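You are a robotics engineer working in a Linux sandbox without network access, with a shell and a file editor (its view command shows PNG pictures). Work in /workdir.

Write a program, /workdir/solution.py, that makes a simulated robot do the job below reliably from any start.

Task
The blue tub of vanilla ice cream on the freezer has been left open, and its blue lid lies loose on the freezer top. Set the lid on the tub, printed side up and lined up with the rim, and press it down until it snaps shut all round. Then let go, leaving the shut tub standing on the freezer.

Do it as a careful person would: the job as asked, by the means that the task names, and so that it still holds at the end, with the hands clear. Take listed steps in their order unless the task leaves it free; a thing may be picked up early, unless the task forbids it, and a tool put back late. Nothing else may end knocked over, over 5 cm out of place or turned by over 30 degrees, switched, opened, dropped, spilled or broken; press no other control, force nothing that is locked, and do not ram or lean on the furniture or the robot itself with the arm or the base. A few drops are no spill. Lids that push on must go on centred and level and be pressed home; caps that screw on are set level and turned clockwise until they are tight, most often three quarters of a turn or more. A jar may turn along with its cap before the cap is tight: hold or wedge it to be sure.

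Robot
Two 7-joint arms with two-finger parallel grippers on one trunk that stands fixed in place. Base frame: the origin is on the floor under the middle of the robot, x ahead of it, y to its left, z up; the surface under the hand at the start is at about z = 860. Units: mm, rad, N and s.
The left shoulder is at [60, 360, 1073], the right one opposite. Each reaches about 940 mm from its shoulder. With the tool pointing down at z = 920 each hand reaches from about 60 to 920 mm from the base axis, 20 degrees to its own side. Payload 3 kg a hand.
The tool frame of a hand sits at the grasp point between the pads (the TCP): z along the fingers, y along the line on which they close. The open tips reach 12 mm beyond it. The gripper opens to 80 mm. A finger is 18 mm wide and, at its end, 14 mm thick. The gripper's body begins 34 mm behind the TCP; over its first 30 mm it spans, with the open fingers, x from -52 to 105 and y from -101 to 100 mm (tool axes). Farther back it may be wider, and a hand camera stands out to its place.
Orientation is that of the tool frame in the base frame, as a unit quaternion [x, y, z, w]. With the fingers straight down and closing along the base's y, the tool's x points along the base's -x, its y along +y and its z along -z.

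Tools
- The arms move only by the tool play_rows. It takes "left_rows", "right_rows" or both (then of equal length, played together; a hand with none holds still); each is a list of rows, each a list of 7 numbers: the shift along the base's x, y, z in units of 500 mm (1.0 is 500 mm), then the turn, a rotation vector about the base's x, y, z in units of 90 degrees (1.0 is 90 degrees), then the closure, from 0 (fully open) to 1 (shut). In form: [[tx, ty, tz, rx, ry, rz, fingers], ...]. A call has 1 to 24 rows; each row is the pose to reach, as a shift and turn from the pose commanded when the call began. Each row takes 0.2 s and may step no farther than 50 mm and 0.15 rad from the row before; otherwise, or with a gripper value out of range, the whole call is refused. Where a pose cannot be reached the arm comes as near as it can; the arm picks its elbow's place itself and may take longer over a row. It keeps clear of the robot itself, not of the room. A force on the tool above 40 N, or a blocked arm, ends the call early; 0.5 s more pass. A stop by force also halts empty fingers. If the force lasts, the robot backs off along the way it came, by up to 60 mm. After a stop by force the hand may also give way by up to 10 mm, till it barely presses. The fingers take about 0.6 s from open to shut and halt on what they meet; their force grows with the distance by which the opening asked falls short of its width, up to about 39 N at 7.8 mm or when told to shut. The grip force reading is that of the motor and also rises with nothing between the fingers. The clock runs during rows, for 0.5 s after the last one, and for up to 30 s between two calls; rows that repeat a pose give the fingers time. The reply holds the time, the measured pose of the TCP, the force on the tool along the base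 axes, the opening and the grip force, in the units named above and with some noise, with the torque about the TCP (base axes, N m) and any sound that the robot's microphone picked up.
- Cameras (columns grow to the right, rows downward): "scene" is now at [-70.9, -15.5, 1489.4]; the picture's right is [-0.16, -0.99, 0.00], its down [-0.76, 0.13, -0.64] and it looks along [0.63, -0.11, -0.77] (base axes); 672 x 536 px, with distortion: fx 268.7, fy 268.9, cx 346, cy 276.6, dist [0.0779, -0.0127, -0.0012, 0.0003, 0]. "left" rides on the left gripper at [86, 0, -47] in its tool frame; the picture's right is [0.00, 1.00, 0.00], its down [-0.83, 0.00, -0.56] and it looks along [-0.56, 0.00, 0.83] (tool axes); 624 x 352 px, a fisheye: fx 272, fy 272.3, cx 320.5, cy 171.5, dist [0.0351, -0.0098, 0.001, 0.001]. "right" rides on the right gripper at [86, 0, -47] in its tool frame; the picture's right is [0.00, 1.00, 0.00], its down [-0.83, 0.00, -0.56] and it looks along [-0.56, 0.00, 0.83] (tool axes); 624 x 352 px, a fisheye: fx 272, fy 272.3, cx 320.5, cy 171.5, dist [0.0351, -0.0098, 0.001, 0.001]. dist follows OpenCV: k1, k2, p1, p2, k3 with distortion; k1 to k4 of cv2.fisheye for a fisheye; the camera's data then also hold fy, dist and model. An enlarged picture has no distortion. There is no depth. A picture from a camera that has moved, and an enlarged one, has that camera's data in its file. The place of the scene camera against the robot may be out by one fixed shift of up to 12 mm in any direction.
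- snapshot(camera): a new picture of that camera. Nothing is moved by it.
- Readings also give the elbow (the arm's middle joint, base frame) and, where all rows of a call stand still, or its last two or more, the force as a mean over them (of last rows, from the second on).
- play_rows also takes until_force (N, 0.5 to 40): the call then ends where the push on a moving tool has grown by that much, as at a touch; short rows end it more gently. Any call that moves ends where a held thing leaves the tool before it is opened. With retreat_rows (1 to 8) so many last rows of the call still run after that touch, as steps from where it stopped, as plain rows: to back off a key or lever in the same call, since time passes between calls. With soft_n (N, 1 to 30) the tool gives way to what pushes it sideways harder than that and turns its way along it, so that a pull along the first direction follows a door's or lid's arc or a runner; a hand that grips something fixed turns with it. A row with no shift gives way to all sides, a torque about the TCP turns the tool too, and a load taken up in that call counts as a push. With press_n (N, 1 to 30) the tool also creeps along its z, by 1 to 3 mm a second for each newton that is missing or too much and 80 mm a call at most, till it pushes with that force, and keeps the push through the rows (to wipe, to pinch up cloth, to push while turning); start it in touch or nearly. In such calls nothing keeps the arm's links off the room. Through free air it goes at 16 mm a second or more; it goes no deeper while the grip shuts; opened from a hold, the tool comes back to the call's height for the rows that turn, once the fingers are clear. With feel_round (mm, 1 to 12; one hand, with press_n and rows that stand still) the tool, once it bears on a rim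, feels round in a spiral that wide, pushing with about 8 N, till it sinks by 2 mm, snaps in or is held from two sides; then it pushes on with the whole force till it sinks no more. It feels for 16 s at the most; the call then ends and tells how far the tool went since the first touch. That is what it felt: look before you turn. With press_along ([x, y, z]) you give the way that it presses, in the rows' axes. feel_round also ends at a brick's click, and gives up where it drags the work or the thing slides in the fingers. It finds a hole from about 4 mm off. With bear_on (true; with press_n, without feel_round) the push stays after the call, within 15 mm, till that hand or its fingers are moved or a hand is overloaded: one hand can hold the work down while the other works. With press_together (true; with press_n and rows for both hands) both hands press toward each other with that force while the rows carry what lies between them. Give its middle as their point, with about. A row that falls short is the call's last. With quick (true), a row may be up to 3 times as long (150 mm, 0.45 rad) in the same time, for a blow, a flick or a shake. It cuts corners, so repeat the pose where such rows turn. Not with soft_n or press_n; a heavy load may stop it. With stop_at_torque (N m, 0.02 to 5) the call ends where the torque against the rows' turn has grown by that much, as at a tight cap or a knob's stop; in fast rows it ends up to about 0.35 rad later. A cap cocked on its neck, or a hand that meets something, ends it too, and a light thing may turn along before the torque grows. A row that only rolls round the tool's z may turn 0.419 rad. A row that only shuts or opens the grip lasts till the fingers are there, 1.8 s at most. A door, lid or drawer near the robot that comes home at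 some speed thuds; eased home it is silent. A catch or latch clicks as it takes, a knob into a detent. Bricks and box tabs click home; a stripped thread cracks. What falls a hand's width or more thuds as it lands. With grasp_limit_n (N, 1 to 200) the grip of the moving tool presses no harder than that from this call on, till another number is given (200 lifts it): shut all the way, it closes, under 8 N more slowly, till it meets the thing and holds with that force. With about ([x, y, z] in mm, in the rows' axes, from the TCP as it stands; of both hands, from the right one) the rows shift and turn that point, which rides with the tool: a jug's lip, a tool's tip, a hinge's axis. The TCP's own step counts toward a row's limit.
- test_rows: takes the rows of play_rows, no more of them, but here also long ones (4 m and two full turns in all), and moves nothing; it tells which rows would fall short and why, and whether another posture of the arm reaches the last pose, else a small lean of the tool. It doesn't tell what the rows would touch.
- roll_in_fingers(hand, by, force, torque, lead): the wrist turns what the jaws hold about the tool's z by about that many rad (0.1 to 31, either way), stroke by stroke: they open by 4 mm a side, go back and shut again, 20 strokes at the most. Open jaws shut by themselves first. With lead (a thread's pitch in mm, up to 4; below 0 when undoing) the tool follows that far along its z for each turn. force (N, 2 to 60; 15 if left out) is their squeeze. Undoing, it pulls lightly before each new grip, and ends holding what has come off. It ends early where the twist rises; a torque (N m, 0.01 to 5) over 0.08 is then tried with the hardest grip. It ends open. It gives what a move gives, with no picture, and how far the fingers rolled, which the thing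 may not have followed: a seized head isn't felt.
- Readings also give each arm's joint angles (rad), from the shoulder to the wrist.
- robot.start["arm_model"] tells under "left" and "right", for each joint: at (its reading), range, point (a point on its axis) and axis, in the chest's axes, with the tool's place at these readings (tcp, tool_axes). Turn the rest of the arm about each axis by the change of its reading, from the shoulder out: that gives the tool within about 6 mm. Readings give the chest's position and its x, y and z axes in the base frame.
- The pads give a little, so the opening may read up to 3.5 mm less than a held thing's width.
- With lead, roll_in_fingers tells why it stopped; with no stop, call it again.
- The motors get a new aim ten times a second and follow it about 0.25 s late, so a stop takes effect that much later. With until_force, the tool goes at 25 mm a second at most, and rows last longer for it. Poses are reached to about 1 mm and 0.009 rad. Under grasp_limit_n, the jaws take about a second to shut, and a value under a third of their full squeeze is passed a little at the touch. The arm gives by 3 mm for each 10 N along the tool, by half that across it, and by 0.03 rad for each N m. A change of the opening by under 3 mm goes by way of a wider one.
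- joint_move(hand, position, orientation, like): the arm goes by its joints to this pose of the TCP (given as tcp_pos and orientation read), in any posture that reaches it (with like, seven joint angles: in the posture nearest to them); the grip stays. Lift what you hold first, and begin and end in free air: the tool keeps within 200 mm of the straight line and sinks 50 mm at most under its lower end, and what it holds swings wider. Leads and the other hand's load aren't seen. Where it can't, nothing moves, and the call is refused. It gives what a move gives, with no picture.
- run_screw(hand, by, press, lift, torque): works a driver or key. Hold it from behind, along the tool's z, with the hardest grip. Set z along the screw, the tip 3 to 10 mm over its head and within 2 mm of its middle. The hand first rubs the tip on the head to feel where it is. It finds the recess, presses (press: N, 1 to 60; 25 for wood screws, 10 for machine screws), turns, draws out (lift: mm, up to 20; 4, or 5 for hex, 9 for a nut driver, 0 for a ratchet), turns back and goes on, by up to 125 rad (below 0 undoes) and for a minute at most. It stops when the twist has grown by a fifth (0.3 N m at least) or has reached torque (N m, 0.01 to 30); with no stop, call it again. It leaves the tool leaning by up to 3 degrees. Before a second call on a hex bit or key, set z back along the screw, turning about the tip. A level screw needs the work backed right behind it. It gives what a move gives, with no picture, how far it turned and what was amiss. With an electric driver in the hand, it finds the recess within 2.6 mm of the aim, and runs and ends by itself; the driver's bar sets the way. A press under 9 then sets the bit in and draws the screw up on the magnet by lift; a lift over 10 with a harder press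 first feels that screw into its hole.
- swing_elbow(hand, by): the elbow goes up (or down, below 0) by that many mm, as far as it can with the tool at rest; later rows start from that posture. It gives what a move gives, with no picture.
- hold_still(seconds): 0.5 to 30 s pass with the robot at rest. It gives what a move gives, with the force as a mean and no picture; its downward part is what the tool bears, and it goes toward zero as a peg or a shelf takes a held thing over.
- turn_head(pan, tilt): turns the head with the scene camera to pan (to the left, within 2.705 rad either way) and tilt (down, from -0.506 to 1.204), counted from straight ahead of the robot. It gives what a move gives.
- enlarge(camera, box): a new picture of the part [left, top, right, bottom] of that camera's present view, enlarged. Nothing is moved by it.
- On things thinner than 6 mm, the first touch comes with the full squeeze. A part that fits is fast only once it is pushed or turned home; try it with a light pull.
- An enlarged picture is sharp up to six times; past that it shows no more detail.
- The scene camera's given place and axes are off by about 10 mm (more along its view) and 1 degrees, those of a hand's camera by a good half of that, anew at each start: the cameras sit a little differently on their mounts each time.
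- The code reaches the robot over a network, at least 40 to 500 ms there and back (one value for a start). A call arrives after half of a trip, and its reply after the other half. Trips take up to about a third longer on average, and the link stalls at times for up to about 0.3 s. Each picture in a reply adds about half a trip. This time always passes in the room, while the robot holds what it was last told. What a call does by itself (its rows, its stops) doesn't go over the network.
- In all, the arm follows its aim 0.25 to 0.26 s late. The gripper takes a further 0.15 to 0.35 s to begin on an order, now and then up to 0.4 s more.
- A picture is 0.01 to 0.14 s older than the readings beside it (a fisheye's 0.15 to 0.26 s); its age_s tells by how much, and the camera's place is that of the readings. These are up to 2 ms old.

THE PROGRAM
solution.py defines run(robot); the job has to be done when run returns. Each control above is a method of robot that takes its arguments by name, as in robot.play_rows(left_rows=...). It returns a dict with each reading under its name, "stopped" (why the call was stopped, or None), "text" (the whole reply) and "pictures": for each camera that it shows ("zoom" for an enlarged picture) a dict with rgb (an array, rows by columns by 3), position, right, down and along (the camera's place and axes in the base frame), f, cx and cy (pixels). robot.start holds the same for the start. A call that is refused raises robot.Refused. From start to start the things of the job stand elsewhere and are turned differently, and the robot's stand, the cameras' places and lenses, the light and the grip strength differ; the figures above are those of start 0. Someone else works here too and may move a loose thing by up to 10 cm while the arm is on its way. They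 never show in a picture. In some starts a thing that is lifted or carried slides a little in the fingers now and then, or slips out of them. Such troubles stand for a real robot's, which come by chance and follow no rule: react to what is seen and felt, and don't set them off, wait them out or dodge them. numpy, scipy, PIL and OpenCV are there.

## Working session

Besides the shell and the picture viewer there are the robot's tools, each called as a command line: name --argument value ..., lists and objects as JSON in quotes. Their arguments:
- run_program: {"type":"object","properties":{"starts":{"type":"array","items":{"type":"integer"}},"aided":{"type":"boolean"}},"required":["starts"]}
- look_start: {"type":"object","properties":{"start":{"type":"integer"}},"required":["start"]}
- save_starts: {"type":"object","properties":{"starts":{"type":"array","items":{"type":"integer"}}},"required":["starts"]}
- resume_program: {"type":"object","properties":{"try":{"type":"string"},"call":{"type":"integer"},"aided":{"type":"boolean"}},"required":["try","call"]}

Start 0 reads:
time: 0.0
left_tcp_pos: [520.2, 218.3, 1185.2]
left_orientation: [0.0, 1.0, 0.0, 0.0]
left_contact_force: [-1.1, -0.3, -0.5]
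left_torque: [0.01, 0.0, 0.05]
left_width: 79.8
left_finger_force: 0.1
left_joint angles: [0.122, -0.257, 0.157, 2.054, 0.04, 1.34, 0.265]
left_elbow: [56.7, 345.8, 1399.5]
right_tcp_pos: [596.5, -219.1, 1161.2]
right_orientation: [0.0, 1.0, 0.0, 0.0]
right_contact_force: [-0.2, -0.1, -0.3]
right_torque: [-0.02, -0.01, -0.03]
right_width: 80.2
right_finger_force: 0.0
right_joint angles: [0.168, -0.026, 0.089, 1.866, 0.002, 1.3, 0.255]
right_elbow: [132.2, -340.6, 1388.6]
chest position: [-0.1, -0.0, 1073.0]
chest axes: [[1.0, -0.0002, 0.0], [0.0002, 1.0, 0.0], [0.0, 0.0, 1.0]]
head pan, tilt: [-0.164, 0.873]
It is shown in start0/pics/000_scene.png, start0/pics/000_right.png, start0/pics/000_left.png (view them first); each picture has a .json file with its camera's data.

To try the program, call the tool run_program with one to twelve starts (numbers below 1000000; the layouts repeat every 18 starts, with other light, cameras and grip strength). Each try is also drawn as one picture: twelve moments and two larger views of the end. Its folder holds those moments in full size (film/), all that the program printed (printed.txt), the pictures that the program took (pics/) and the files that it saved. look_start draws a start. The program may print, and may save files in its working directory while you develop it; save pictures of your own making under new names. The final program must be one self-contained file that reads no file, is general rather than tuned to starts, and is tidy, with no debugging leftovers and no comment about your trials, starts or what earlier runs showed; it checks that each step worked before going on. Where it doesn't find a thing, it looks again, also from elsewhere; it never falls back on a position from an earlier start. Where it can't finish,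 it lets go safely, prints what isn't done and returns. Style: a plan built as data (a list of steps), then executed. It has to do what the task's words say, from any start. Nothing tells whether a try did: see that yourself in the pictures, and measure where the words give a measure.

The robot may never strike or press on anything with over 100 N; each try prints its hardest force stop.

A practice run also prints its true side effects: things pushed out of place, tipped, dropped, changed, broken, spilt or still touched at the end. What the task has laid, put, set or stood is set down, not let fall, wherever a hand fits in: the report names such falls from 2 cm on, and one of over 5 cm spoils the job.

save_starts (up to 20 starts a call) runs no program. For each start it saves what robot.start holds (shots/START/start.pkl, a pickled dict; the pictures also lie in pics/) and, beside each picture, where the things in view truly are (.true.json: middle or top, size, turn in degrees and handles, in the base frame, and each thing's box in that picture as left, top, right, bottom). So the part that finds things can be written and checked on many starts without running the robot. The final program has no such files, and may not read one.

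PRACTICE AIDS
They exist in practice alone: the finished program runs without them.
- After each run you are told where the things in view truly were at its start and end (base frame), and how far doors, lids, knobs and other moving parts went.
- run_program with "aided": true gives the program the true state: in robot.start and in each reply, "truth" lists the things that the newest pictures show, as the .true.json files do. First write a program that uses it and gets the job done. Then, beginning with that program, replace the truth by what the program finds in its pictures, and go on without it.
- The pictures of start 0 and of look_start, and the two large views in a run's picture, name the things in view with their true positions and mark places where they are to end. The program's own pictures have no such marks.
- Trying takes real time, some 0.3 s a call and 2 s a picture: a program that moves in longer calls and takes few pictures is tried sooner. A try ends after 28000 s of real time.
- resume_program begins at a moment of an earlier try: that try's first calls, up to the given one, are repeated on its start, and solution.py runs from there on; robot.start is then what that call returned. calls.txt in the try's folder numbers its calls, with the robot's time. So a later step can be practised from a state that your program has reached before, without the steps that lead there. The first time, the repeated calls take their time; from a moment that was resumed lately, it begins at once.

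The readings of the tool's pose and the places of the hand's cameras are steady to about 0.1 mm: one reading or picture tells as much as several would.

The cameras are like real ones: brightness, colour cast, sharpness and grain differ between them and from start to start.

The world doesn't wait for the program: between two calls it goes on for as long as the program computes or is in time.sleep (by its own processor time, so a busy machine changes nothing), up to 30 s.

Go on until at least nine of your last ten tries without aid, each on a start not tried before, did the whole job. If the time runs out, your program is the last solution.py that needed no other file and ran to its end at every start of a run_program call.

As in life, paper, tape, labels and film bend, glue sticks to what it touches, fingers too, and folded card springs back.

```bash
cd /workdir; ls -laR . | head -50; cat start0/pics/*.json; nproc; python3 -c "import cv2, numpy, scipy; print(cv2.__version__, numpy.__version__, scipy.__version__)"
```

```text
.:
total 16
drwxr-xr-x  4 agent agent 4096 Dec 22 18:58 .
drwxr-xr-x 22 root  root  4096 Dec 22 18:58 ..
drwxr-xr-x  2 agent agent 4096 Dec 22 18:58 pics
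drwxr-xr-x  3 agent agent 4096 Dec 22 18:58 start0

./pics:
total 8
drwxr-xr-x 2 agent agent 4096 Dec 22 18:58 .
drwxr-xr-x 4 agent agent 4096 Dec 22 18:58 ..

./start0:
total 12
drwxr-xr-x 3 agent agent 4096 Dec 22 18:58 .
drwxr-xr-x 4 agent agent 4096 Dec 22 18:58 ..
drwxr-xr-x 2 agent agent 4096 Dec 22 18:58 pics

./start0/pics:
total 944
drwxr-xr-x 2 agent agent   4096 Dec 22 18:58 .
drwxr-xr-x 3 agent agent   4096 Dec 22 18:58 ..
-rw-r--r-- 1 agent agent    268 Jan  1  1970 000_left.json
-rw-r--r-- 1 agent agent 246413 Jan  1  1970 000_left.png
-rw-r--r-- 1 agent agent    270 Jan  1  1970 000_right.json
-rw-r--r-- 1 agent agent 256269 Jan  1  1970 000_right.png
-rw-r--r-- 1 agent agent    275 Jan  1  1970 000_scene.json
-rw-r--r-- 1 agent agent 436164 Jan  1  1970 000_scene.png
{"position": [435.5, 218.6, 1232.2], "right": [0.0012, 1.0, -0.0004], "down": [0.8278, -0.0007, 0.5612], "along": [0.5612, -0.001, -0.8278], "f": 272.0, "cx": 320.5, "cy": 171.5, "fy": 272.3, "dist": [0.0351, -0.0098, 0.001, 0.001], "model": "fisheye", "age_s": 0.209}{"position": [511.4, -219.1, 1208.1], "right": [0.0014, 1.0, -0.0009], "down": [0.8275, -0.0006, 0.5614], "along": [0.5614, -0.0016, -0.8275], "f": 272.0, "cx": 320.5, "cy": 171.5, "fy": 272.3, "dist": [0.0351, -0.0098, 0.001, 0.001], "model": "fisheye", "age_s": 0.241}{"position": [-70.9, -15.5, 1489.4], "right": [-0.1641, -0.9865, 0.0], "down": [-0.7556, 0.1257, -0.6429], "along": [0.6341, -0.1055, -0.766], "f": 268.7, "cx": 346.0, "cy": 276.6, "fy": 268.9, "dist": [0.0779, -0.0127, -0.0012, 0.0003, 0], "model": "radial", "age_s": 0.033}2
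4.12.0 2.3.5 1.16.1
```

View /workdir/start0/pics/000_scene.png

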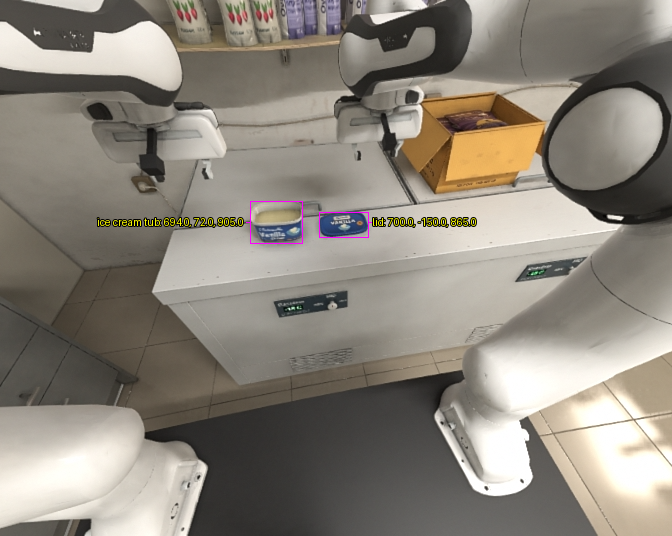

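View /workdir/start0/pics/000_right.png

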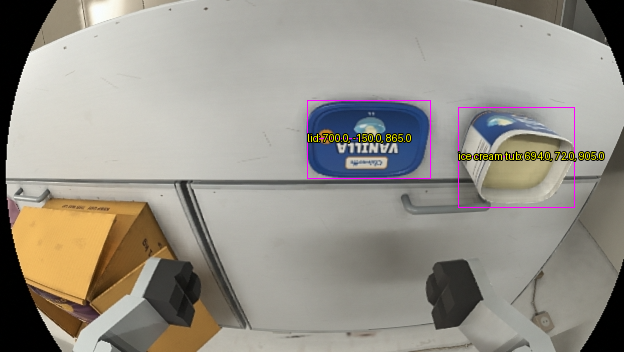

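View /workdir/start0/pics/000_left.png

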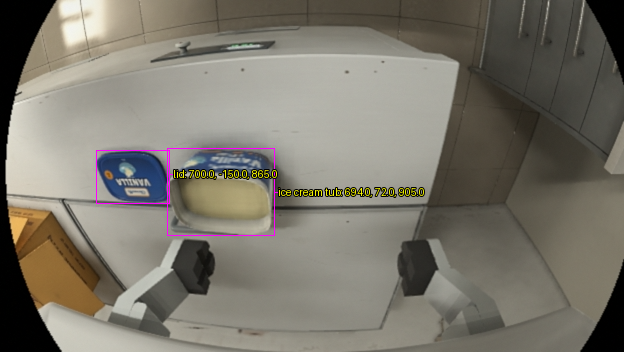

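save_starts --starts '[0,1,2,3,4,5,6,7,8,9,10,11,12,13,14,15,16,17]'

```text
shots/0: start.pkl, pics/000_scene.true.json, pics/000_right.true.json, pics/000_left.true.json
shots/1: start.pkl, pics/000_scene.true.json, pics/000_right.true.json, pics/000_left.true.json
shots/2: start.pkl, pics/000_scene.true.json, pics/000_right.true.json, pics/000_left.true.json
shots/3: start.pkl, pics/000_scene.true.json, pics/000_right.true.json, pics/000_left.true.json
shots/4: start.pkl, pics/000_scene.true.json, pics/000_right.true.json, pics/000_left.true.json
shots/5: start.pkl, pics/000_scene.true.json, pics/000_right.true.json, pics/000_left.true.json
shots/6: start.pkl, pics/000_scene.true.json, pics/000_right.true.json, pics/000_left.true.json
shots/7: start.pkl, pics/000_scene.true.json, pics/000_right.true.json, pics/000_left.true.json
shots/8: start.pkl, pics/000_scene.true.json, pics/000_right.true.json, pics/000_left.true.json
shots/9: start.pkl, pics/000_scene.true.json, pics/000_right.true.json, pics/000_left.true.json
shots/10: start.pkl, pics/000_scene.true.json, pics/000_right.true.json, pics/000_left.true.json
shots/11: start.pkl, pics/000_scene.true.json, pics/000_right.true.json, pics/000_left.true.json
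shots/12: start.pkl, pics/000_scene.true.json, pics/000_right.true.json, pics/000_left.true.json
shots/13: start.pkl, pics/000_scene.true.json, pics/000_right.true.json, pics/000_left.true.json
shots/14: start.pkl, pics/000_scene.true.json, pics/000_right.true.json, pics/000_left.true.json
shots/15: start.pkl, pics/000_scene.true.json, pics/000_right.true.json, pics/000_left.true.json
shots/16: start.pkl, pics/000_scene.true.json, pics/000_right.true.json, pics/000_left.true.json
shots/17: start.pkl, pics/000_scene.true.json, pics/000_right.true.json, pics/000_left.true.json
```

```bash
cd /workdir; cat shots/0/pics/000_scene.true.json; echo; cat shots/0/pics/000_right.true.json; echo; python3 -c "
import pickle, json
d=pickle.load(open('shots/0/start.pkl','rb'))
for k,v in d.items():
    if k=='pictures':
        for c,p in v.items(): print(c,{a:(b if a!='rgb' else b.shape) for a,b in p.items()})
    else: print(k,':',v)
"
```

```text
{"time_s": 0.0, "things": [{"name": "ice cream tub", "centre": [694.0, 72.0, 905.0], "size": [163.0, 112.0, 89.0], "yaw": -94.0, "tilt": 0, "foot_top_z": [860.0, 949.0], "box": [250, 201, 302, 243]}, {"name": "lid", "centre": [700.0, -150.0, 865.0], "size": [175.0, 120.0, 10.0], "yaw": -90.0, "tilt": 0, "foot_top_z": [860.0, 869.0], "box": [319, 212, 368, 237]}]}
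{"time_s": 0.0, "things": [{"name": "ice cream tub", "centre": [694.0, 72.0, 905.0], "size": [163.0, 112.0, 89.0], "yaw": -94.0, "tilt": 0, "foot_top_z": [860.0, 949.0], "box": [458, 107, 574, 207]}, {"name": "lid", "centre": [700.0, -150.0, 865.0], "size": [175.0, 120.0, 10.0], "yaw": -90.0, "tilt": 0, "foot_top_z": [860.0, 869.0], "box": [307, 100, 430, 178]}]}
stopped : None
text : time: 0.0
left_tcp_pos: [520.2, 218.3, 1185.2]
left_orientation: [0.0, 1.0, 0.0, 0.0]
left_contact_force: [-1.1, -0.3, -0.5]
left_torque: [0.01, 0.0, 0.05]
left_width: 79.8
left_finger_force: 0.1
left_joint angles: [0.122, -0.257, 0.157, 2.054, 0.04, 1.34, 0.265]
left_elbow: [56.7, 345.8, 1399.5]
right_tcp_pos: [596.5, -219.1, 1161.2]
right_orientation: [0.0, 1.0, 0.0, 0.0]
right_contact_force: [-0.2, -0.1, -0.3]
right_torque: [-0.02, -0.01, -0.03]
right_width: 80.2
right_finger_force: 0.0
right_joint angles: [0.168, -0.026, 0.089, 1.866, 0.002, 1.3, 0.255]
right_elbow: [132.2, -340.6, 1388.6]
chest position: [-0.1, -0.0, 1073.0]
chest axes: [[1.0, -0.0002, 0.0], [0.0002, 1.0, 0.0], [0.0, 0.0, 1.0]]
head pan, tilt: [-0.164, 0.873]
time : 0.0
left_tcp_pos : [520.2, 218.3, 1185.2]
left_orientation : [0.0, 1.0, 0.0, 0.0]
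left_contact_force : [-1.1, -0.3, -0.5]
left_torque : [0.01, 0.0, 0.05]
left_width : 79.8
left_finger_force : 0.1
left_joint angles : [0.122, -0.257, 0.157, 2.054, 0.04, 1.34, 0.265]
left_elbow : [56.7, 345.8, 1399.5]
right_tcp_pos : [596.5, -219.1, 1161.2]
right_orientation : [0.0, 1.0, 0.0, 0.0]
right_contact_force : [-0.2, -0.1, -0.3]
right_torque : [-0.02, -0.01, -0.03]
right_width : 80.2
right_finger_force : 0.0
right_joint angles : [0.168, -0.026, 0.089, 1.866, 0.002, 1.3, 0.255]
right_elbow : [132.2, -340.6, 1388.6]
chest position : [-0.1, -0.0, 1073.0]
chest axes : [[1.0, -0.0002, 0.0], [0.0002, 1.0, 0.0], [0.0, 0.0, 1.0]]
head pan, tilt : [-0.164, 0.873]
scene {'position': array([ -70.9,  -15.5, 1489.4]), 'right': array([-0.1641, -0.9865,  0.    ]), 'down': array([-0.7556,  0.1257, -0.6429]), 'along': array([ 0.6341, -0.1055, -0.766 ]), 'f': 268.7, 'cx': 346.0, 'cy': 276.6, 'fy': 268.9, 'dist': array([ 0.0779, -0.0127, -0.0012,  0.0003,  0.    ]), 'model': 'radial', 'age_s': 0.033, 'rgb': (536, 672, 3)}
right {'position': array([ 511.4, -219.1, 1208.1]), 'right': array([ 1.4e-03,  1.0e+00, -9.0e-04]), 'down': array([ 8.275e-01, -6.000e-04,  5.614e-01]), 'along': array([ 0.5614, -0.0016, -0.8275]), 'f': 272.0, 'cx': 320.5, 'cy': 171.5, 'fy': 272.3, 'dist': array([ 0.0351, -0.0098,  0.001 ,  0.001 ]), 'model': 'fisheye', 'age_s': 0.241, 'rgb': (352, 624, 3)}
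left {'position': array([ 435.5,  218.6, 1232.2]), 'right': array([ 1.2e-03,  1.0e+00, -4.0e-04]), 'down': array([ 8.278e-01, -7.000e-04,  5.612e-01]), 'along': array([ 0.5612, -0.001 , -0.8278]), 'f': 272.0, 'cx': 320.5, 'cy': 171.5, 'fy': 272.3, 'dist': array([ 0.0351, -0.0098,  0.001 ,  0.001 ]), 'model': 'fisheye', 'age_s': 0.209, 'rgb': (352, 624, 3)}
arm_model : {'left': {'at': [0.12165, -0.25621, 0.15743, 2.05408, 0.04067, 1.34094, 0.26442], 'range': [[-2.86234, 2.86234], [-1.72788, 1.72788], [-2.86234, 2.86234], [0.10472, 3.03687], [-2.86234, 2.86234], [-0.57596, 3.12414], [-3.64774, 2.07694]], 'point': [[60.0, 360.0, 0.0], [60.0, 360.0, 0.0], [-19.5, 369.7, 305.7], [57.2, 347.3, 326.3], [435.3, 241.4, 319.1], [435.3, 241.4, 319.1], [520.3, 218.3, 212.1]], 'axis': [[0.0, 0.0, -1.0], [0.1213, 0.9926, 0.0], [0.2515, -0.0307, -0.9674], [0.2703, 0.962, 0.0397], [-0.9398, 0.2547, 0.2279], [0.2616, 0.9652, 0.0001], [0.0001, -0.0001, 1.0]], 'slides': [False, False, False, False, False, False, False], 'tcp': [520.2, 218.4, 112.1], 'tool_axes': [[-1.0, 0.0002, 0.0001], [0.0002, 1.0, 0.0001], [-0.0001, 0.0001, -1.0]]}, 'right': {'at': [0.1672, -0.02531, 0.08866, 1.86628, 0.00227, 1.30062, 0.25534], 'range': [[-2.86234, 2.86234], [-1.72788, 1.72788], [-2.86234, 2.86234], [0.10472, 3.03687], [-2.86234, 2.86234], [-0.57596, 3.12414], [-3.64774, 2.07694]], 'point': [[60.0, -360.0, 0.0], [60.0, -360.0, 0.0], [52.1, -361.3, 315.9], [131.9, -340.5, 318.0], [511.2, -241.3, 295.0], [511.2, -241.3, 295.0], [596.4, -219.1, 188.0]], 'axis': [[0.0, 0.0, 1.0], [-0.1663, 0.9861, 0.0], [-0.025, -0.0042, 0.9997], [-0.253, 0.9675, -0.0022], [0.9325, 0.2432, -0.2669], [-0.2524, 0.9676, 0.0], [0.0, 0.0, -1.0]], 'slides': [False, False, False, False, False, False, False], 'tcp': [596.4, -219.1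, 88.0], 'tool_axes': [[-1.0, 0.0002, 0.0], [0.0002, 1.0, 0.0], [0.0, 0.0, -1.0]]}}
```

```bash
cd /workdir; python3 -c "
import pickle, json, numpy as np, cv2
ims=[]
for s in range(18):
    d=pickle.load(open(f'shots/{s}/start.pkl','rb'))
    t=json.load(open(f'shots/{s}/pics/000_scene.true.json'))
    print(s, d['left_tcp_pos'], d['right_tcp_pos'], d['head pan, tilt'], d['pictures']['scene']['position'], d['pictures']['scene']['f'], d['chest position'])
    for th in t['things']: print('    ',th)
    ims.append(d['pictures']['scene']['rgb'][60:380,80:620,::-1].copy())
    cv2.putText(ims[-1],str(s),(5,25),0,1,(0,0,255),2)
for k in range(2):
    cv2.imwrite(f'pics/m{k}.png',np.vstack([np.hstack(ims[k*9+i*3:k*9+i*3+3]) for i in range(3)]))
"
```

```text
0 [520.2, 218.3, 1185.2] [596.5, -219.1, 1161.2] [-0.164, 0.873] [ -70.9  -15.5 1489.4] 268.7 [-0.1, -0.0, 1073.0]
     {'name': 'ice cream tub', 'centre': [694.0, 72.0, 905.0], 'size': [163.0, 112.0, 89.0], 'yaw': -94.0, 'tilt': 0, 'foot_top_z': [860.0, 949.0], 'box': [250, 201, 302, 243]}
     {'name': 'lid', 'centre': [700.0, -150.0, 865.0], 'size': [175.0, 120.0, 10.0], 'yaw': -90.0, 'tilt': 0, 'foot_top_z': [860.0, 869.0], 'box': [319, 212, 368, 237]}
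1 [579.5, 149.0, 1153.5] [543.4, -268.4, 1213.4] [-0.12, 0.621] [ -55.   -13.2 1515.1] 299.6 [0.0, 0.1, 1073.1]
     {'name': 'ice cream tub', 'centre': [674.0, 21.0, 905.0], 'size': [163.0, 112.0, 89.0], 'yaw': 12.0, 'tilt': 0, 'foot_top_z': [860.0, 949.0], 'box': [284, 280, 326, 333]}
     {'name': 'lid', 'centre': [700.0, -150.0, 865.0], 'size': [175.0, 120.0, 10.0], 'yaw': -90.0, 'tilt': 0, 'foot_top_z': [860.0, 869.0], 'box': [331, 294, 384, 320]}
2 [486.7, 252.1, 1233.6] [548.3, -298.3, 1148.7] [0.119, 0.883] [ -71.    11.1 1488.4] 343.3 [0.0, -0.0, 1073.2]
     {'name': 'ice cream tub', 'centre': [597.0, 94.0, 905.0], 'size': [163.0, 112.0, 89.0], 'yaw': 63.0, 'tilt': 0, 'foot_top_z': [860.0, 949.0], 'box': [313, 183, 383, 247]}
     {'name': 'lid', 'centre': [650.0, -200.0, 865.0], 'size': [175.0, 120.0, 10.0], 'yaw': -90.0, 'tilt': 0, 'foot_top_z': [860.0, 869.0], 'box': [427, 205, 496, 241]}
3 [498.5, 210.4, 1226.5] [534.1, -187.4, 1205.9] [0.033, 0.738] [ -60.6    3.5 1502.8] 334.1 [0.1, 0.1, 1073.1]
     {'name': 'ice cream tub', 'centre': [692.0, 168.0, 905.0], 'size': [163.0, 112.0, 89.0], 'yaw': 68.0, 'tilt': 0, 'foot_top_z': [860.0, 949.0], 'box': [261, 224, 322, 277]}
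     {'name': 'lid', 'centre': [700.0, -150.0, 865.0], 'size': [175.0, 120.0, 10.0], 'yaw': -90.0, 'tilt': 0, 'foot_top_z': [860.0, 869.0], 'box': [374, 249, 435, 277]}
4 [516.3, 293.7, 1170.4] [539.7, -145.8, 1128.0] [-0.101, 0.686] [ -58.1  -10.8 1508.2] 303.0 [-0.0, 0.0, 1073.0]
     {'name': 'ice cream tub', 'centre': [623.0, 139.0, 905.0], 'size': [163.0, 112.0, 89.0], 'yaw': 45.0, 'tilt': 0, 'foot_top_z': [860.0, 949.0], 'box': [236, 255, 295, 312]}
     {'name': 'lid', 'centre': [650.0, -150.0, 865.0], 'size': [175.0, 120.0, 10.0], 'yaw': -90.0, 'tilt': 0, 'foot_top_z': [860.0, 869.0], 'box': [337, 266, 392, 295]}
5 [443.7, 282.5, 1128.7] [549.4, -127.5, 1203.3] [-0.009, 0.613] [-5.3800e+01 -1.0000e+00  1.5161e+03] 251.5 [-0.1, -0.1, 1072.9]
     {'name': 'ice cream tub', 'centre': [648.0, 167.0, 905.0], 'size': [163.0, 112.0, 89.0], 'yaw': 9.0, 'tilt': 0, 'foot_top_z': [860.0, 949.0], 'box': [283, 277, 315, 324]}
     {'name': 'lid', 'centre': [700.0, -150.0, 865.0], 'size': [175.0, 120.0, 10.0], 'yaw': -90.0, 'tilt': 0, 'foot_top_z': [860.0, 869.0], 'box': [361, 289, 406, 310]}
6 [657.4, 212.0, 1190.4] [505.3, -290.5, 1196.5] [-0.216, 0.642] [ -57.7  -23.3 1513. ] 293.3 [0.1, 0.0, 1072.9]
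     {'name': 'ice cream tub', 'centre': [667.0, 57.0, 905.0], 'size': [163.0, 112.0, 89.0], 'yaw': 118.0, 'tilt': 0, 'foot_top_z': [860.0, 949.0], 'box': [243, 269, 302, 321]}
     {'name': 'lid', 'centre': [750.0, -200.0, 865.0], 'size': [175.0, 120.0, 10.0], 'yaw': -90.0, 'tilt': 0, 'foot_top_z': [860.0, 869.0], 'box': [325, 268, 375, 292]}
7 [453.1, 269.8, 1128.7] [538.1, -131.0, 1192.9] [0.316, 0.531] [ -55.9   35.2 1525.4] 242.6 [0.1, 0.2, 1073.0]
     {'name': 'ice cream tub', 'centre': [651.0, 215.0, 905.0], 'size': [163.0, 112.0, 89.0], 'yaw': -143.0, 'tilt': 0, 'foot_top_z': [860.0, 949.0], 'box': [338, 302, 375, 348]}
     {'name': 'lid', 'centre': [700.0, -100.0, 865.0], 'size': [175.0, 120.0, 10.0], 'yaw': -90.0, 'tilt': 0, 'foot_top_z': [860.0, 869.0], 'box': [416, 329, 467, 360]}
8 [624.1, 225.8, 1136.1] [635.9, -279.1, 1156.5] [-0.215, 0.848] [ -70.1  -20.4 1491.6] 290.4 [0.0, 0.1, 1072.9]
     {'name': 'ice cream tub', 'centre': [667.0, 48.0, 905.0], 'size': [163.0, 112.0, 89.0], 'yaw': -6.0, 'tilt': 0, 'foot_top_z': [860.0, 949.0], 'box': [251, 197, 292, 252]}
     {'name': 'lid', 'centre': [700.0, -150.0, 865.0], 'size': [175.0, 120.0, 10.0], 'yaw': -90.0, 'tilt': 0, 'foot_top_z': [860.0, 869.0], 'box': [308, 208, 361, 235]}
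     {'name': 'left carton flap', 'centre': [974.0, -498.0, 1020.0], 'handles': [[974.0, -458.0, 964.0]], 'moves': 'turns', 'axis': [-1.0, -0.02, 0.0], 'pivot': [975.0, -543.0, 1082.0], 'now': 234.1, 'shut_open': [0.0, 190.0], 'box': [386, 114, 447, 168]}
9 [540.2, 247.4, 1130.2] [515.8, -179.4, 1181.7] [0.038, 0.546] [ -51.1    4.4 1523.4] 300.4 [-0.2, 0.0, 1072.9]
     {'name': 'ice cream tub', 'centre': [742.0, 73.0, 905.0], 'size': [163.0, 112.0, 89.0], 'yaw': -55.0, 'tilt': 0, 'foot_top_z': [860.0, 949.0], 'box': [299, 288, 352, 335]}
     {'name': 'lid', 'centre': [750.0, -150.0, 865.0], 'size': [175.0, 120.0, 10.0], 'yaw': -90.0, 'tilt': 0, 'foot_top_z': [860.0, 869.0], 'box': [366, 310, 420, 336]}
10 [567.0, 183.2, 1142.7] [480.4, -216.7, 1147.9] [-0.225, 0.675] [ -59.7  -23.9 1509.3] 256.9 [0.0, -0.0, 1073.1]
     {'name': 'ice cream tub', 'centre': [633.0, 76.0, 905.0], 'size': [163.0, 112.0, 89.0], 'yaw': -66.0, 'tilt': 0, 'foot_top_z': [860.0, 949.0], 'box': [241, 271, 297, 319]}
     {'name': 'lid', 'centre': [650.0, -200.0, 865.0], 'size': [175.0, 120.0, 10.0], 'yaw': -90.0, 'tilt': 0, 'foot_top_z': [860.0, 869.0], 'box': [326, 277, 374, 302]}
11 [555.4, 275.0, 1210.7] [529.5, -199.4, 1132.4] [-0.173, 0.721] [ -61.1  -18.  1504.5] 254.8 [-0.1, -0.0, 1072.9]
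     {'name': 'ice cream tub', 'centre': [680.0, 148.0, 905.0], 'size': [163.0, 112.0, 89.0], 'yaw': -153.0, 'tilt': 0, 'foot_top_z': [860.0, 949.0], 'box': [247, 241, 290, 288]}
     {'name': 'lid', 'centre': [700.0, -150.0, 865.0], 'size': [175.0, 120.0, 10.0], 'yaw': -90.0, 'tilt': 0, 'foot_top_z': [860.0, 869.0], 'box': [328, 250, 373, 274]}
12 [516.4, 179.4, 1208.7] [598.3, -347.2, 1133.8] [0.098, 0.567] [ -52.3   10.9 1521.3] 280.3 [0.1, -0.0, 1073.1]
     {'name': 'ice cream tub', 'centre': [743.0, 51.0, 905.0], 'size': [163.0, 112.0, 89.0], 'yaw': 50.0, 'tilt': 0, 'foot_top_z': [860.0, 949.0], 'box': [330, 275, 378, 322]}
     {'name': 'lid', 'centre': [750.0, -200.0, 865.0], 'size': [175.0, 120.0, 10.0], 'yaw': -90.0, 'tilt': 0, 'foot_top_z': [860.0, 869.0], 'box': [399, 298, 451, 323]}
13 [637.7, 286.6, 1234.5] [553.5, -231.3, 1164.6] [-0.01, 0.695] [-5.8000e+01 -1.2000e+00  1.5073e+03] 324.9 [0.1, 0.1, 1072.9]
     {'name': 'ice cream tub', 'centre': [667.0, 81.0, 905.0], 'size': [163.0, 112.0, 89.0], 'yaw': -33.0, 'tilt': 0, 'foot_top_z': [860.0, 949.0], 'box': [283, 246, 340, 306]}
     {'name': 'lid', 'centre': [700.0, -150.0, 865.0], 'size': [175.0, 120.0, 10.0], 'yaw': -90.0, 'tilt': 0, 'foot_top_z': [860.0, 869.0], 'box': [363, 266, 423, 293]}
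14 [543.4, 305.7, 1207.3] [513.1, -169.1, 1190.3] [-0.066, 0.745] [ -61.2   -6.8 1501.9] 287.7 [-0.0, 0.1, 1072.9]
     {'name': 'ice cream tub', 'centre': [709.0, 144.0, 905.0], 'size': [163.0, 112.0, 89.0], 'yaw': 107.0, 'tilt': 0, 'foot_top_z': [860.0, 949.0], 'box': [253, 227, 307, 273]}
     {'name': 'lid', 'centre': [700.0, -200.0, 865.0], 'size': [175.0, 120.0, 10.0], 'yaw': -90.0, 'tilt': 0, 'foot_top_z': [860.0, 869.0], 'box': [359, 249, 412, 273]}
15 [507.6, 209.6, 1200.0] [627.1, -229.9, 1190.0] [-0.014, 0.646] [-5.5500e+01 -1.5000e+00  1.5124e+03] 323.4 [-0.1, -0.1, 1073.2]
     {'name': 'ice cream tub', 'centre': [668.0, 73.0, 905.0], 'size': [163.0, 112.0, 89.0], 'yaw': -31.0, 'tilt': 0, 'foot_top_z': [860.0, 949.0], 'box': [286, 265, 341, 323]}
     {'name': 'lid', 'centre': [700.0, -200.0, 865.0], 'size': [175.0, 120.0, 10.0], 'yaw': -90.0, 'tilt': 0, 'foot_top_z': [860.0, 869.0], 'box': [377, 284, 435, 311]}
16 [571.1, 271.5, 1191.9] [486.1, -204.6, 1129.5] [0.201, 0.475] [ -50.7   23.  1531.8] 287.7 [0.1, -0.1, 1073.0]
     {'name': 'ice cream tub', 'centre': [699.0, 179.0, 905.0], 'size': [163.0, 112.0, 89.0], 'yaw': 111.0, 'tilt': 0, 'foot_top_z': [860.0, 949.0], 'box': [319, 314, 371, 357]}
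     {'name': 'lid', 'centre': [700.0, -150.0, 865.0], 'size': [175.0, 120.0, 10.0], 'yaw': -90.0, 'tilt': 0, 'foot_top_z': [860.0, 869.0], 'box': [419, 343, 480, 376]}
17 [497.2, 253.9, 1164.2] [650.1, -237.9, 1164.8] [0.25, 0.712] [ -62.3   25.9 1505.4] 327.6 [0.1, -0.2, 1073.0]
     {'name': 'ice cream tub', 'centre': [695.0, 101.0, 905.0], 'size': [163.0, 112.0, 89.0], 'yaw': 142.0, 'tilt': 0, 'foot_top_z': [860.0, 949.0], 'box': [356, 241, 414, 295]}
     {'name': 'lid', 'centre': [750.0, -150.0, 865.0], 'size': [175.0, 120.0, 10.0], 'yaw': -90.0, 'tilt': 0, 'foot_top_z': [860.0, 869.0], 'box': [439, 265, 501, 297]}
```

View /workdir/pics/m0.png

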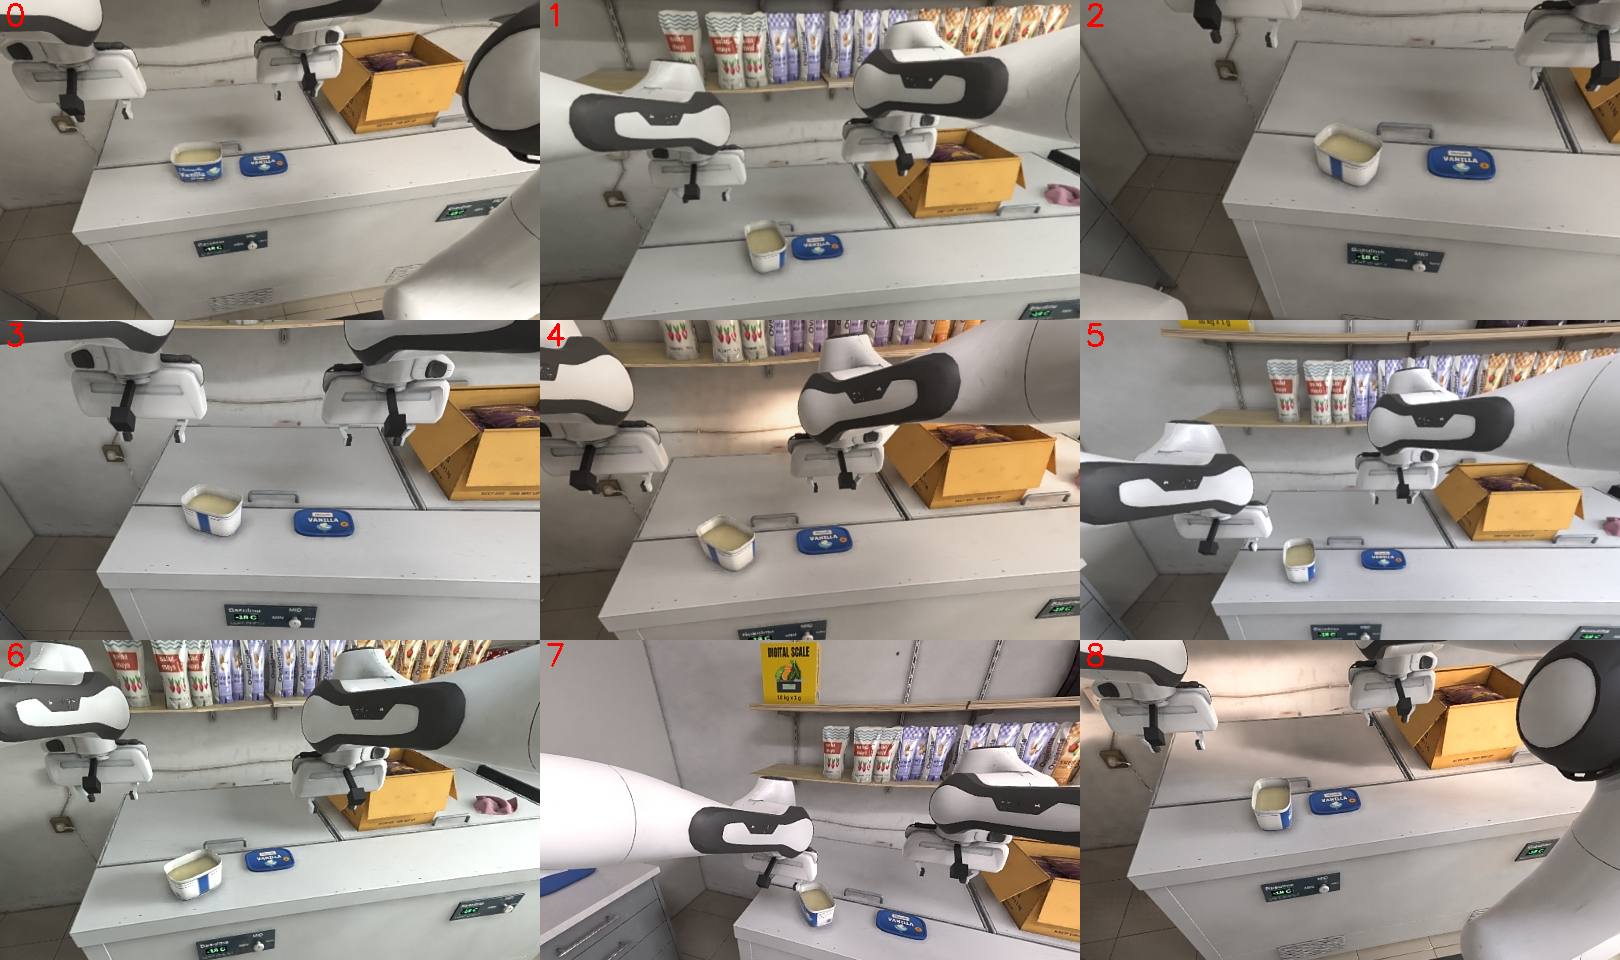

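View /workdir/pics/m1.png

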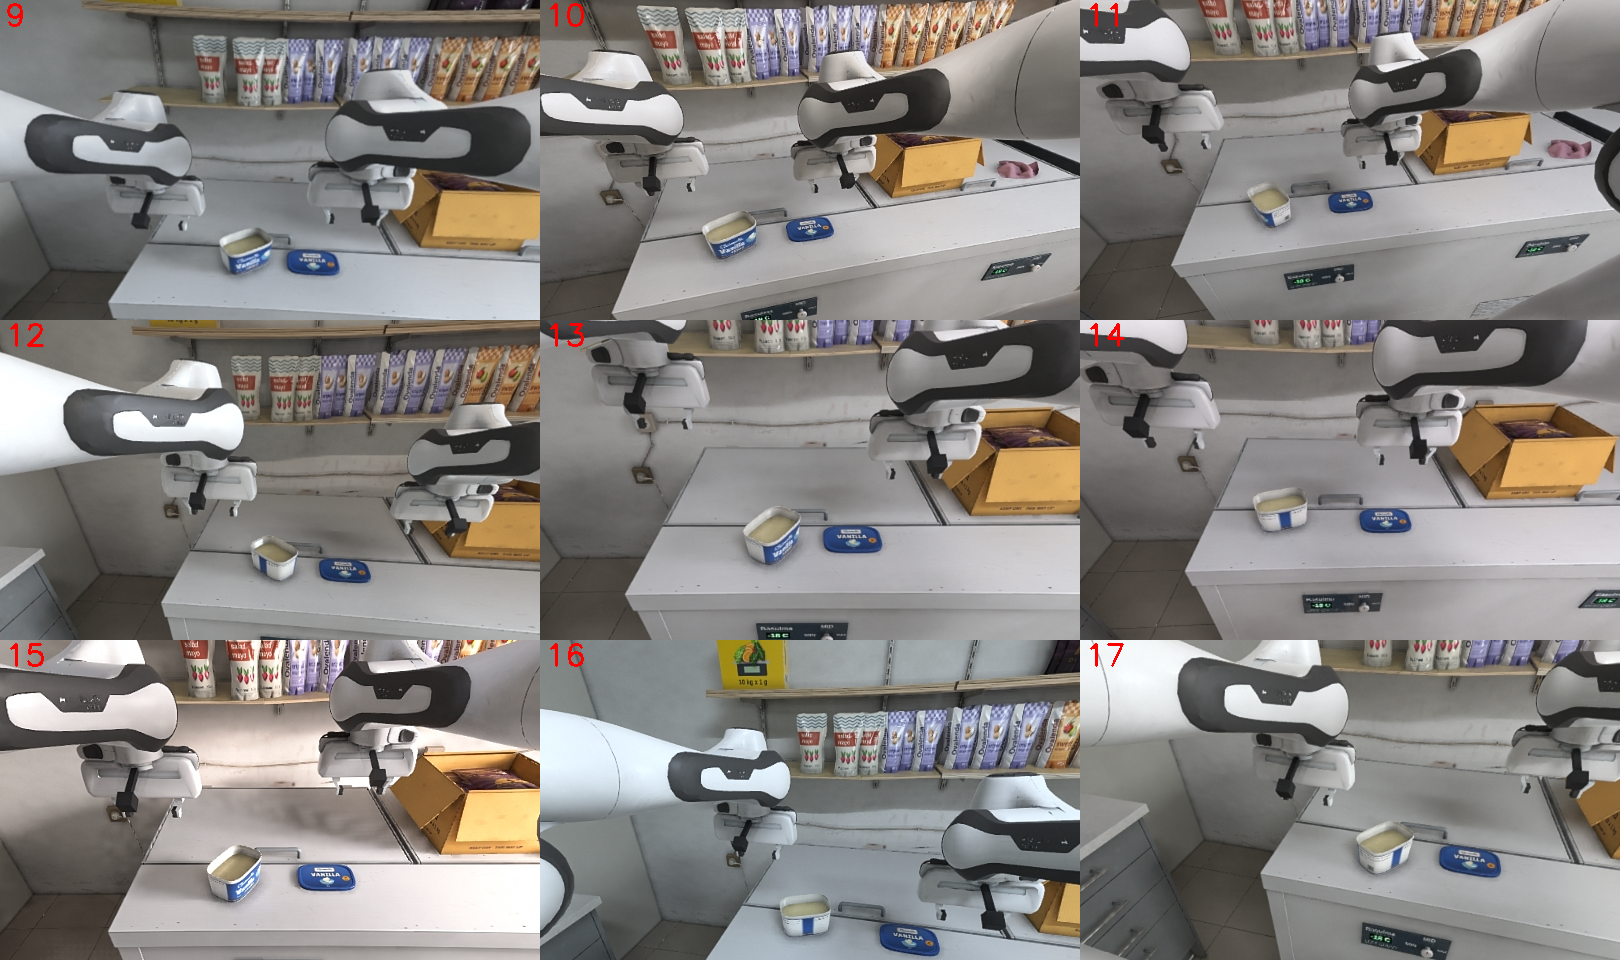

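```bash
cd /workdir; mkdir -p dev; cat > dev/base.py <<'EOF'
import numpy as np, cv2, pickle
from scipy.spatial.transform import Rotation as Rot

class Bot:
    def __init__(s, robot):
        s.r = robot; s.last = robot.start; s.truth = robot.start.get('truth')
        s.grip = {h: 1 - min(robot.start[h+'_width'], 80)/80 for h in ('left','right')}
    def note(s, rep):
        if 'left_tcp_pos' in rep: s.last = rep
        if rep.get('truth'): s.truth = rep['truth']
        return rep
    def pose(s, h):
        return np.array(s.last[h+'_tcp_pos'], float), Rot.from_quat(s.last[h+'_orientation'])
    def move(s, step=40., turn=0.13, hold=0, **kw):
        goals = {h: kw.pop(h) for h in ('left','right') if h in kw}
        for attempt in range(6):
            n = 1; d = {}
            for h, (p, R, g) in goals.items():
                p0, R0 = s.pose(h)
                dp = np.array(p, float) - p0; dr = (R * R0.inv()).as_rotvec()
                d[h] = dp, dr, g
                n = max(n, int(np.ceil(np.linalg.norm(dp)/step)), int(np.ceil(np.linalg.norm(dr)/turn)))
            m = min(n, 24 - hold)
            rows = {h+'_rows': [[*(dp*min(k,m)/n/500), *(dr*min(k,m)/n/(np.pi/2)), g] for k in range(1, m+1+hold)] for h,(dp,dr,g) in d.items()}
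            rep = s.note(s.r.play_rows(**rows, **kw))
            if m == n or rep['stopped']: return rep
        return rep

DOWN = Rot.from_quat([0,1,0,0])
def down(yaw=0., pitch=0.):
    return Rot.from_euler('z', yaw) * Rot.from_euler('y', pitch) * DOWN
EOF
cat dev/base.py > solution.py; cat >> solution.py <<'EOF'

def run(robot):
    b = Bot(robot)
    print(robot.start['truth'])
    rep = b.move(right=([690,-150,960], down(), 0))
    print(rep['text']); print(rep['pictures'].keys())
    rep = b.note(robot.snapshot(camera='right')); print(rep['text']); print(rep.keys())
    rep = b.move(right=([640,-150,900], down(), 0))
    rep = b.note(robot.snapshot(camera='right'))
    rep = b.note(robot.enlarge(camera='right', box=[200,60,440,200])); print(rep['text'])
    print({k:(v if k!='rgb' else v.shape) for k,v in rep['pictures']['zoom'].items()})
    rep = b.move(right=([600,-150,890], down(0,-0.3), 0))
    rep = b.note(robot.snapshot(camera='right'))
    rep = b.note(robot.enlarge(camera='right', box=[200,100,440,240]))
    rep = b.move(right=([600,-250,1100], down(), 0))
    rep = b.move(left=([694,72,1040], down(), 0))
    rep = b.note(robot.snapshot(camera='left'))
    rep = b.move(left=([600,72,1000], down(), 0))
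    rep = b.move(left=([590,72,950], down(), 0))
    rep = b.note(robot.snapshot(camera='left'))
    rep = b.note(robot.enlarge(camera='left', box=[200,60,440,200]))
EOF
```

```text
(no output)
```

run_program --starts '[0]' --aided true

```text
start 0: the program ran to its end; ended at 13 s after 15 calls; force stops 0; side effects: none; picture: runs/002_start0/film.png
truly, at the start (base frame, mm): ice cream tub middle [694.0, 72.0, 905.0], turned -94.0 degrees; lid middle [700.0, -150.0, 865.0], turned -90.0 degrees
truly, at the end (base frame, mm): ice cream tub middle [694.0, 72.0, 905.0], turned -94.0 degrees; lid middle [700.0, -150.0, 865.0], turned -90.0 degrees; left chest thermostat dial middle [486.0, -70.0, 668.0], turned to 90.0 degrees (shut 0.0, open 180.0)
truly, parts that move: left chest thermostat dial turns from 0 (shut) to 180 (open) degrees: 90 at the start, 90 to 90 on the way, 90 at the end; left freezer lid turns from 0 (shut) to 56 (open) degrees: -0 at the start, -0 to -0 on the way, -0 at the end
[{'name': 'ice cream tub', 'centre': [694.0, 72.0, 905.0], 'size': [163.0, 112.0, 89.0], 'yaw': -94.0, 'tilt': 0, 'foot_top_z': [860.0, 949.0]}, {'name': 'lid', 'centre': [700.0, -150.0, 865.0], 'size': [175.0, 120.0, 10.0], 'yaw': -90.0, 'tilt': 0, 'foot_top_z': [860.0, 869.0]}]
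time: 1.9
left_tcp_pos: [519.9, 218.3, 1185.3]
left_orientation: [0.0, 1.0, 0.0, 0.0]
left_contact_force: [-0.3, 0.2, -0.5]
left_torque: [-0.03, -0.03, 0.01]
left_width: 79.8
left_finger_force: 0.1
left_joint angles: [0.122, -0.257, 0.157, 2.054, 0.04, 1.34, 0.265]
left_elbow: [56.7, 345.8, 1399.5]
right_tcp_pos: [689.5, -149.5, 960.9]
right_orientation: [0.0, 1.0, -0.001, -0.001]
right_contact_force: [0.0, 0.0, -0.6]
right_torque: [0.0, -0.07, 0.04]
right_width: 80.2
right_finger_force: 0.0
right_joint angles: [0.227, 0.463, 0.108, 1.717, -0.059, 0.967, 0.36]
right_elbow: [267.4, -306.0, 1319.7]
right joints allow a turn about the tool's z of: [1.92, -4.363]
chest position: [-0.4, -0.1, 1073.0]
chest axes: [[1.0, 0.0, 0.0003], [0.0, 1.0, 0.0001], [-0.0003, -0.0001, 1.0]]
head pan, tilt: [-0.164, 0.873]
dict_keys([])
taken
dict_keys(['stopped', 'text', 'taken', 'truth', 'pictures'])
2.31 times; it has an f, cx and cy of its own
{'position': array([ 555.2, -149.5,  947.1]), 'right': array([ 0.0013,  1.    , -0.0011]), 'down': array([ 8.275e-01, -4.000e-04,  5.615e-01]), 'along': array([ 0.5615, -0.0017, -0.8275]), 'f': 628.6, 'cx': 313.3, 'cy': 421.5, 'age_s': 0.222, 'rgb': (624, 624, 3)}
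```

```bash
cd /workdir; ls -R runs/002_start0; cat runs/002_start0/calls.txt
```

```text
runs/002_start0:
calls.txt
film
film.png
pics
printed.txt
solution.py

runs/002_start0/film:
00_0s.png
01_0s.png
02_5s.png
03_5s.png
04_5s.png
05_5s.png
06_11s.png
07_11s.png
08_11s.png
09_11s.png
10_13s.png
11_13s.png

runs/002_start0/pics:
000_left.json
000_left.png
000_right.json
000_right.png
000_scene.json
000_scene.png
002_right.json
002_right.png
004_right.json
004_right.png
005_zoom.json
005_zoom.png
008_right.json
008_right.png
009_zoom.json
009_zoom.png
012_left.json
012_left.png
016_left.json
016_left.png
017_zoom.json
017_zoom.png
1 1.9 s play_rows
2 2.0 s snapshot
3 3.2 s play_rows
4 3.4 s snapshot
5 3.6 s enlarge
6 5.0 s play_rows
7 5.2 s snapshot
8 5.4 s enlarge
9 7.4 s play_rows
10 9.5 s play_rows
11 9.7 s snapshot
12 11.1 s play_rows
13 12.2 s play_rows
14 12.3 s snapshot
15 12.6 s enlarge
```

View /workdir/runs/002_start0/film.png

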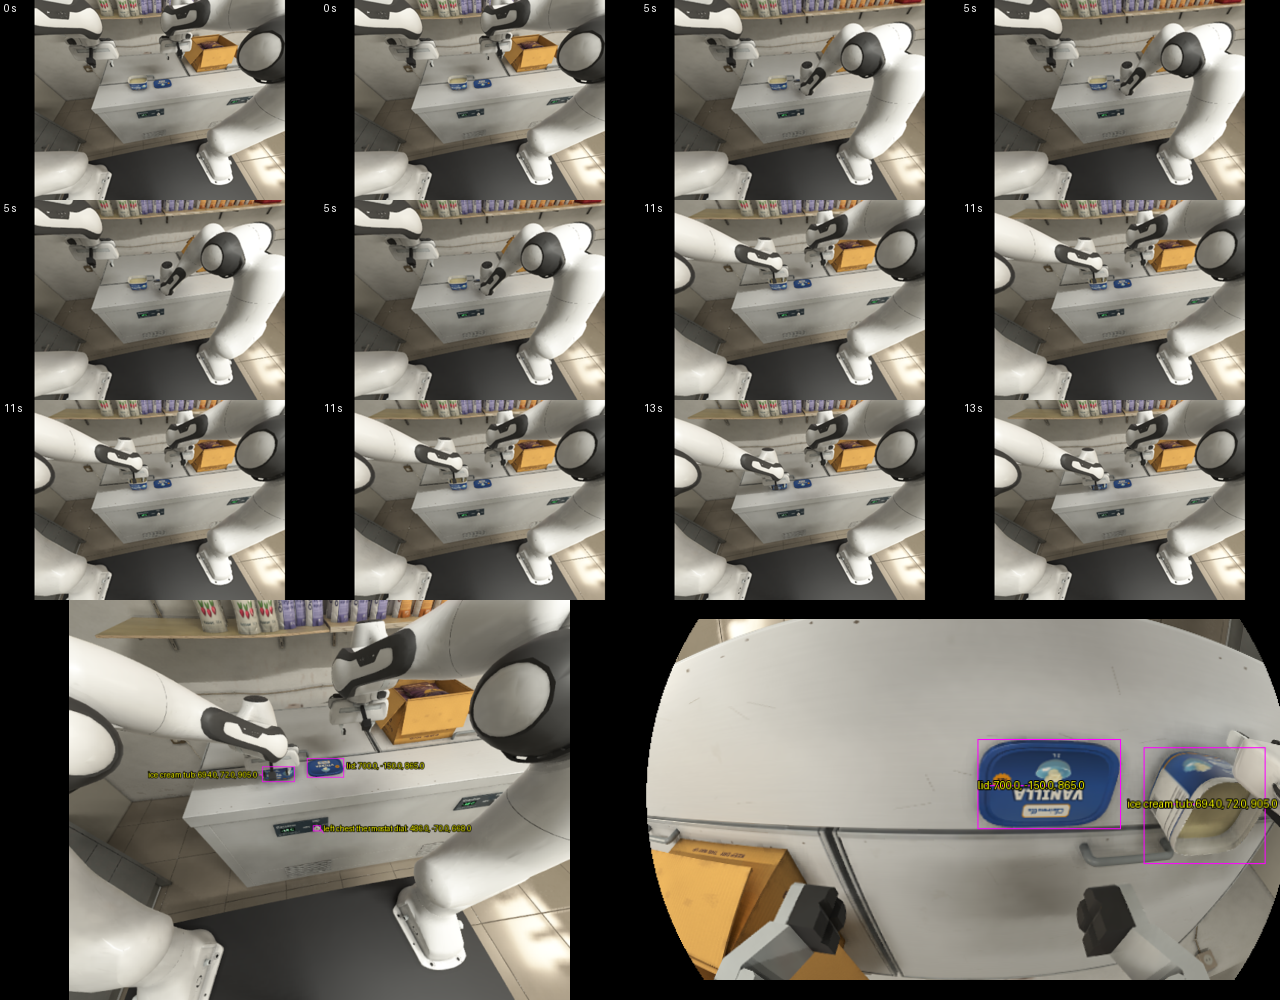

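```bash
cd /workdir; cat > dev/mont.py <<'EOF'
import sys, cv2, numpy as np
out, cols, scale = sys.argv[1], int(sys.argv[2]), float(sys.argv[3])
ims=[cv2.resize(cv2.imread(f),None,fx=scale,fy=scale,interpolation=cv2.INTER_CUBIC if scale>1 else cv2.INTER_AREA) for f in sys.argv[4:]]
H=max(i.shape[0] for i in ims); W=max(i.shape[1] for i in ims)
rows=-(-len(ims)//cols)
M=np.zeros((rows*H,cols*W,3),np.uint8)
for k,(i,f) in enumerate(zip(ims,sys.argv[4:])):
    cv2.putText(i,f.split('/')[-1][:-4],(3,14),0,0.5,(0,0,255),1)
    M[k//cols*H:k//cols*H+i.shape[0],k%cols*W:k%cols*W+i.shape[1]]=i
cv2.imwrite(out,M)
EOF
P=runs/002_start0/pics; python3 dev/mont.py pics/a.png 2 1.2 $P/002_right.png $P/004_right.png $P/008_right.png $P/012_left.png $P/016_left.png;  python3 dev/mont.py pics/b.png 3 0.85 $P/*zoom.png
```

```text
(no output)
```

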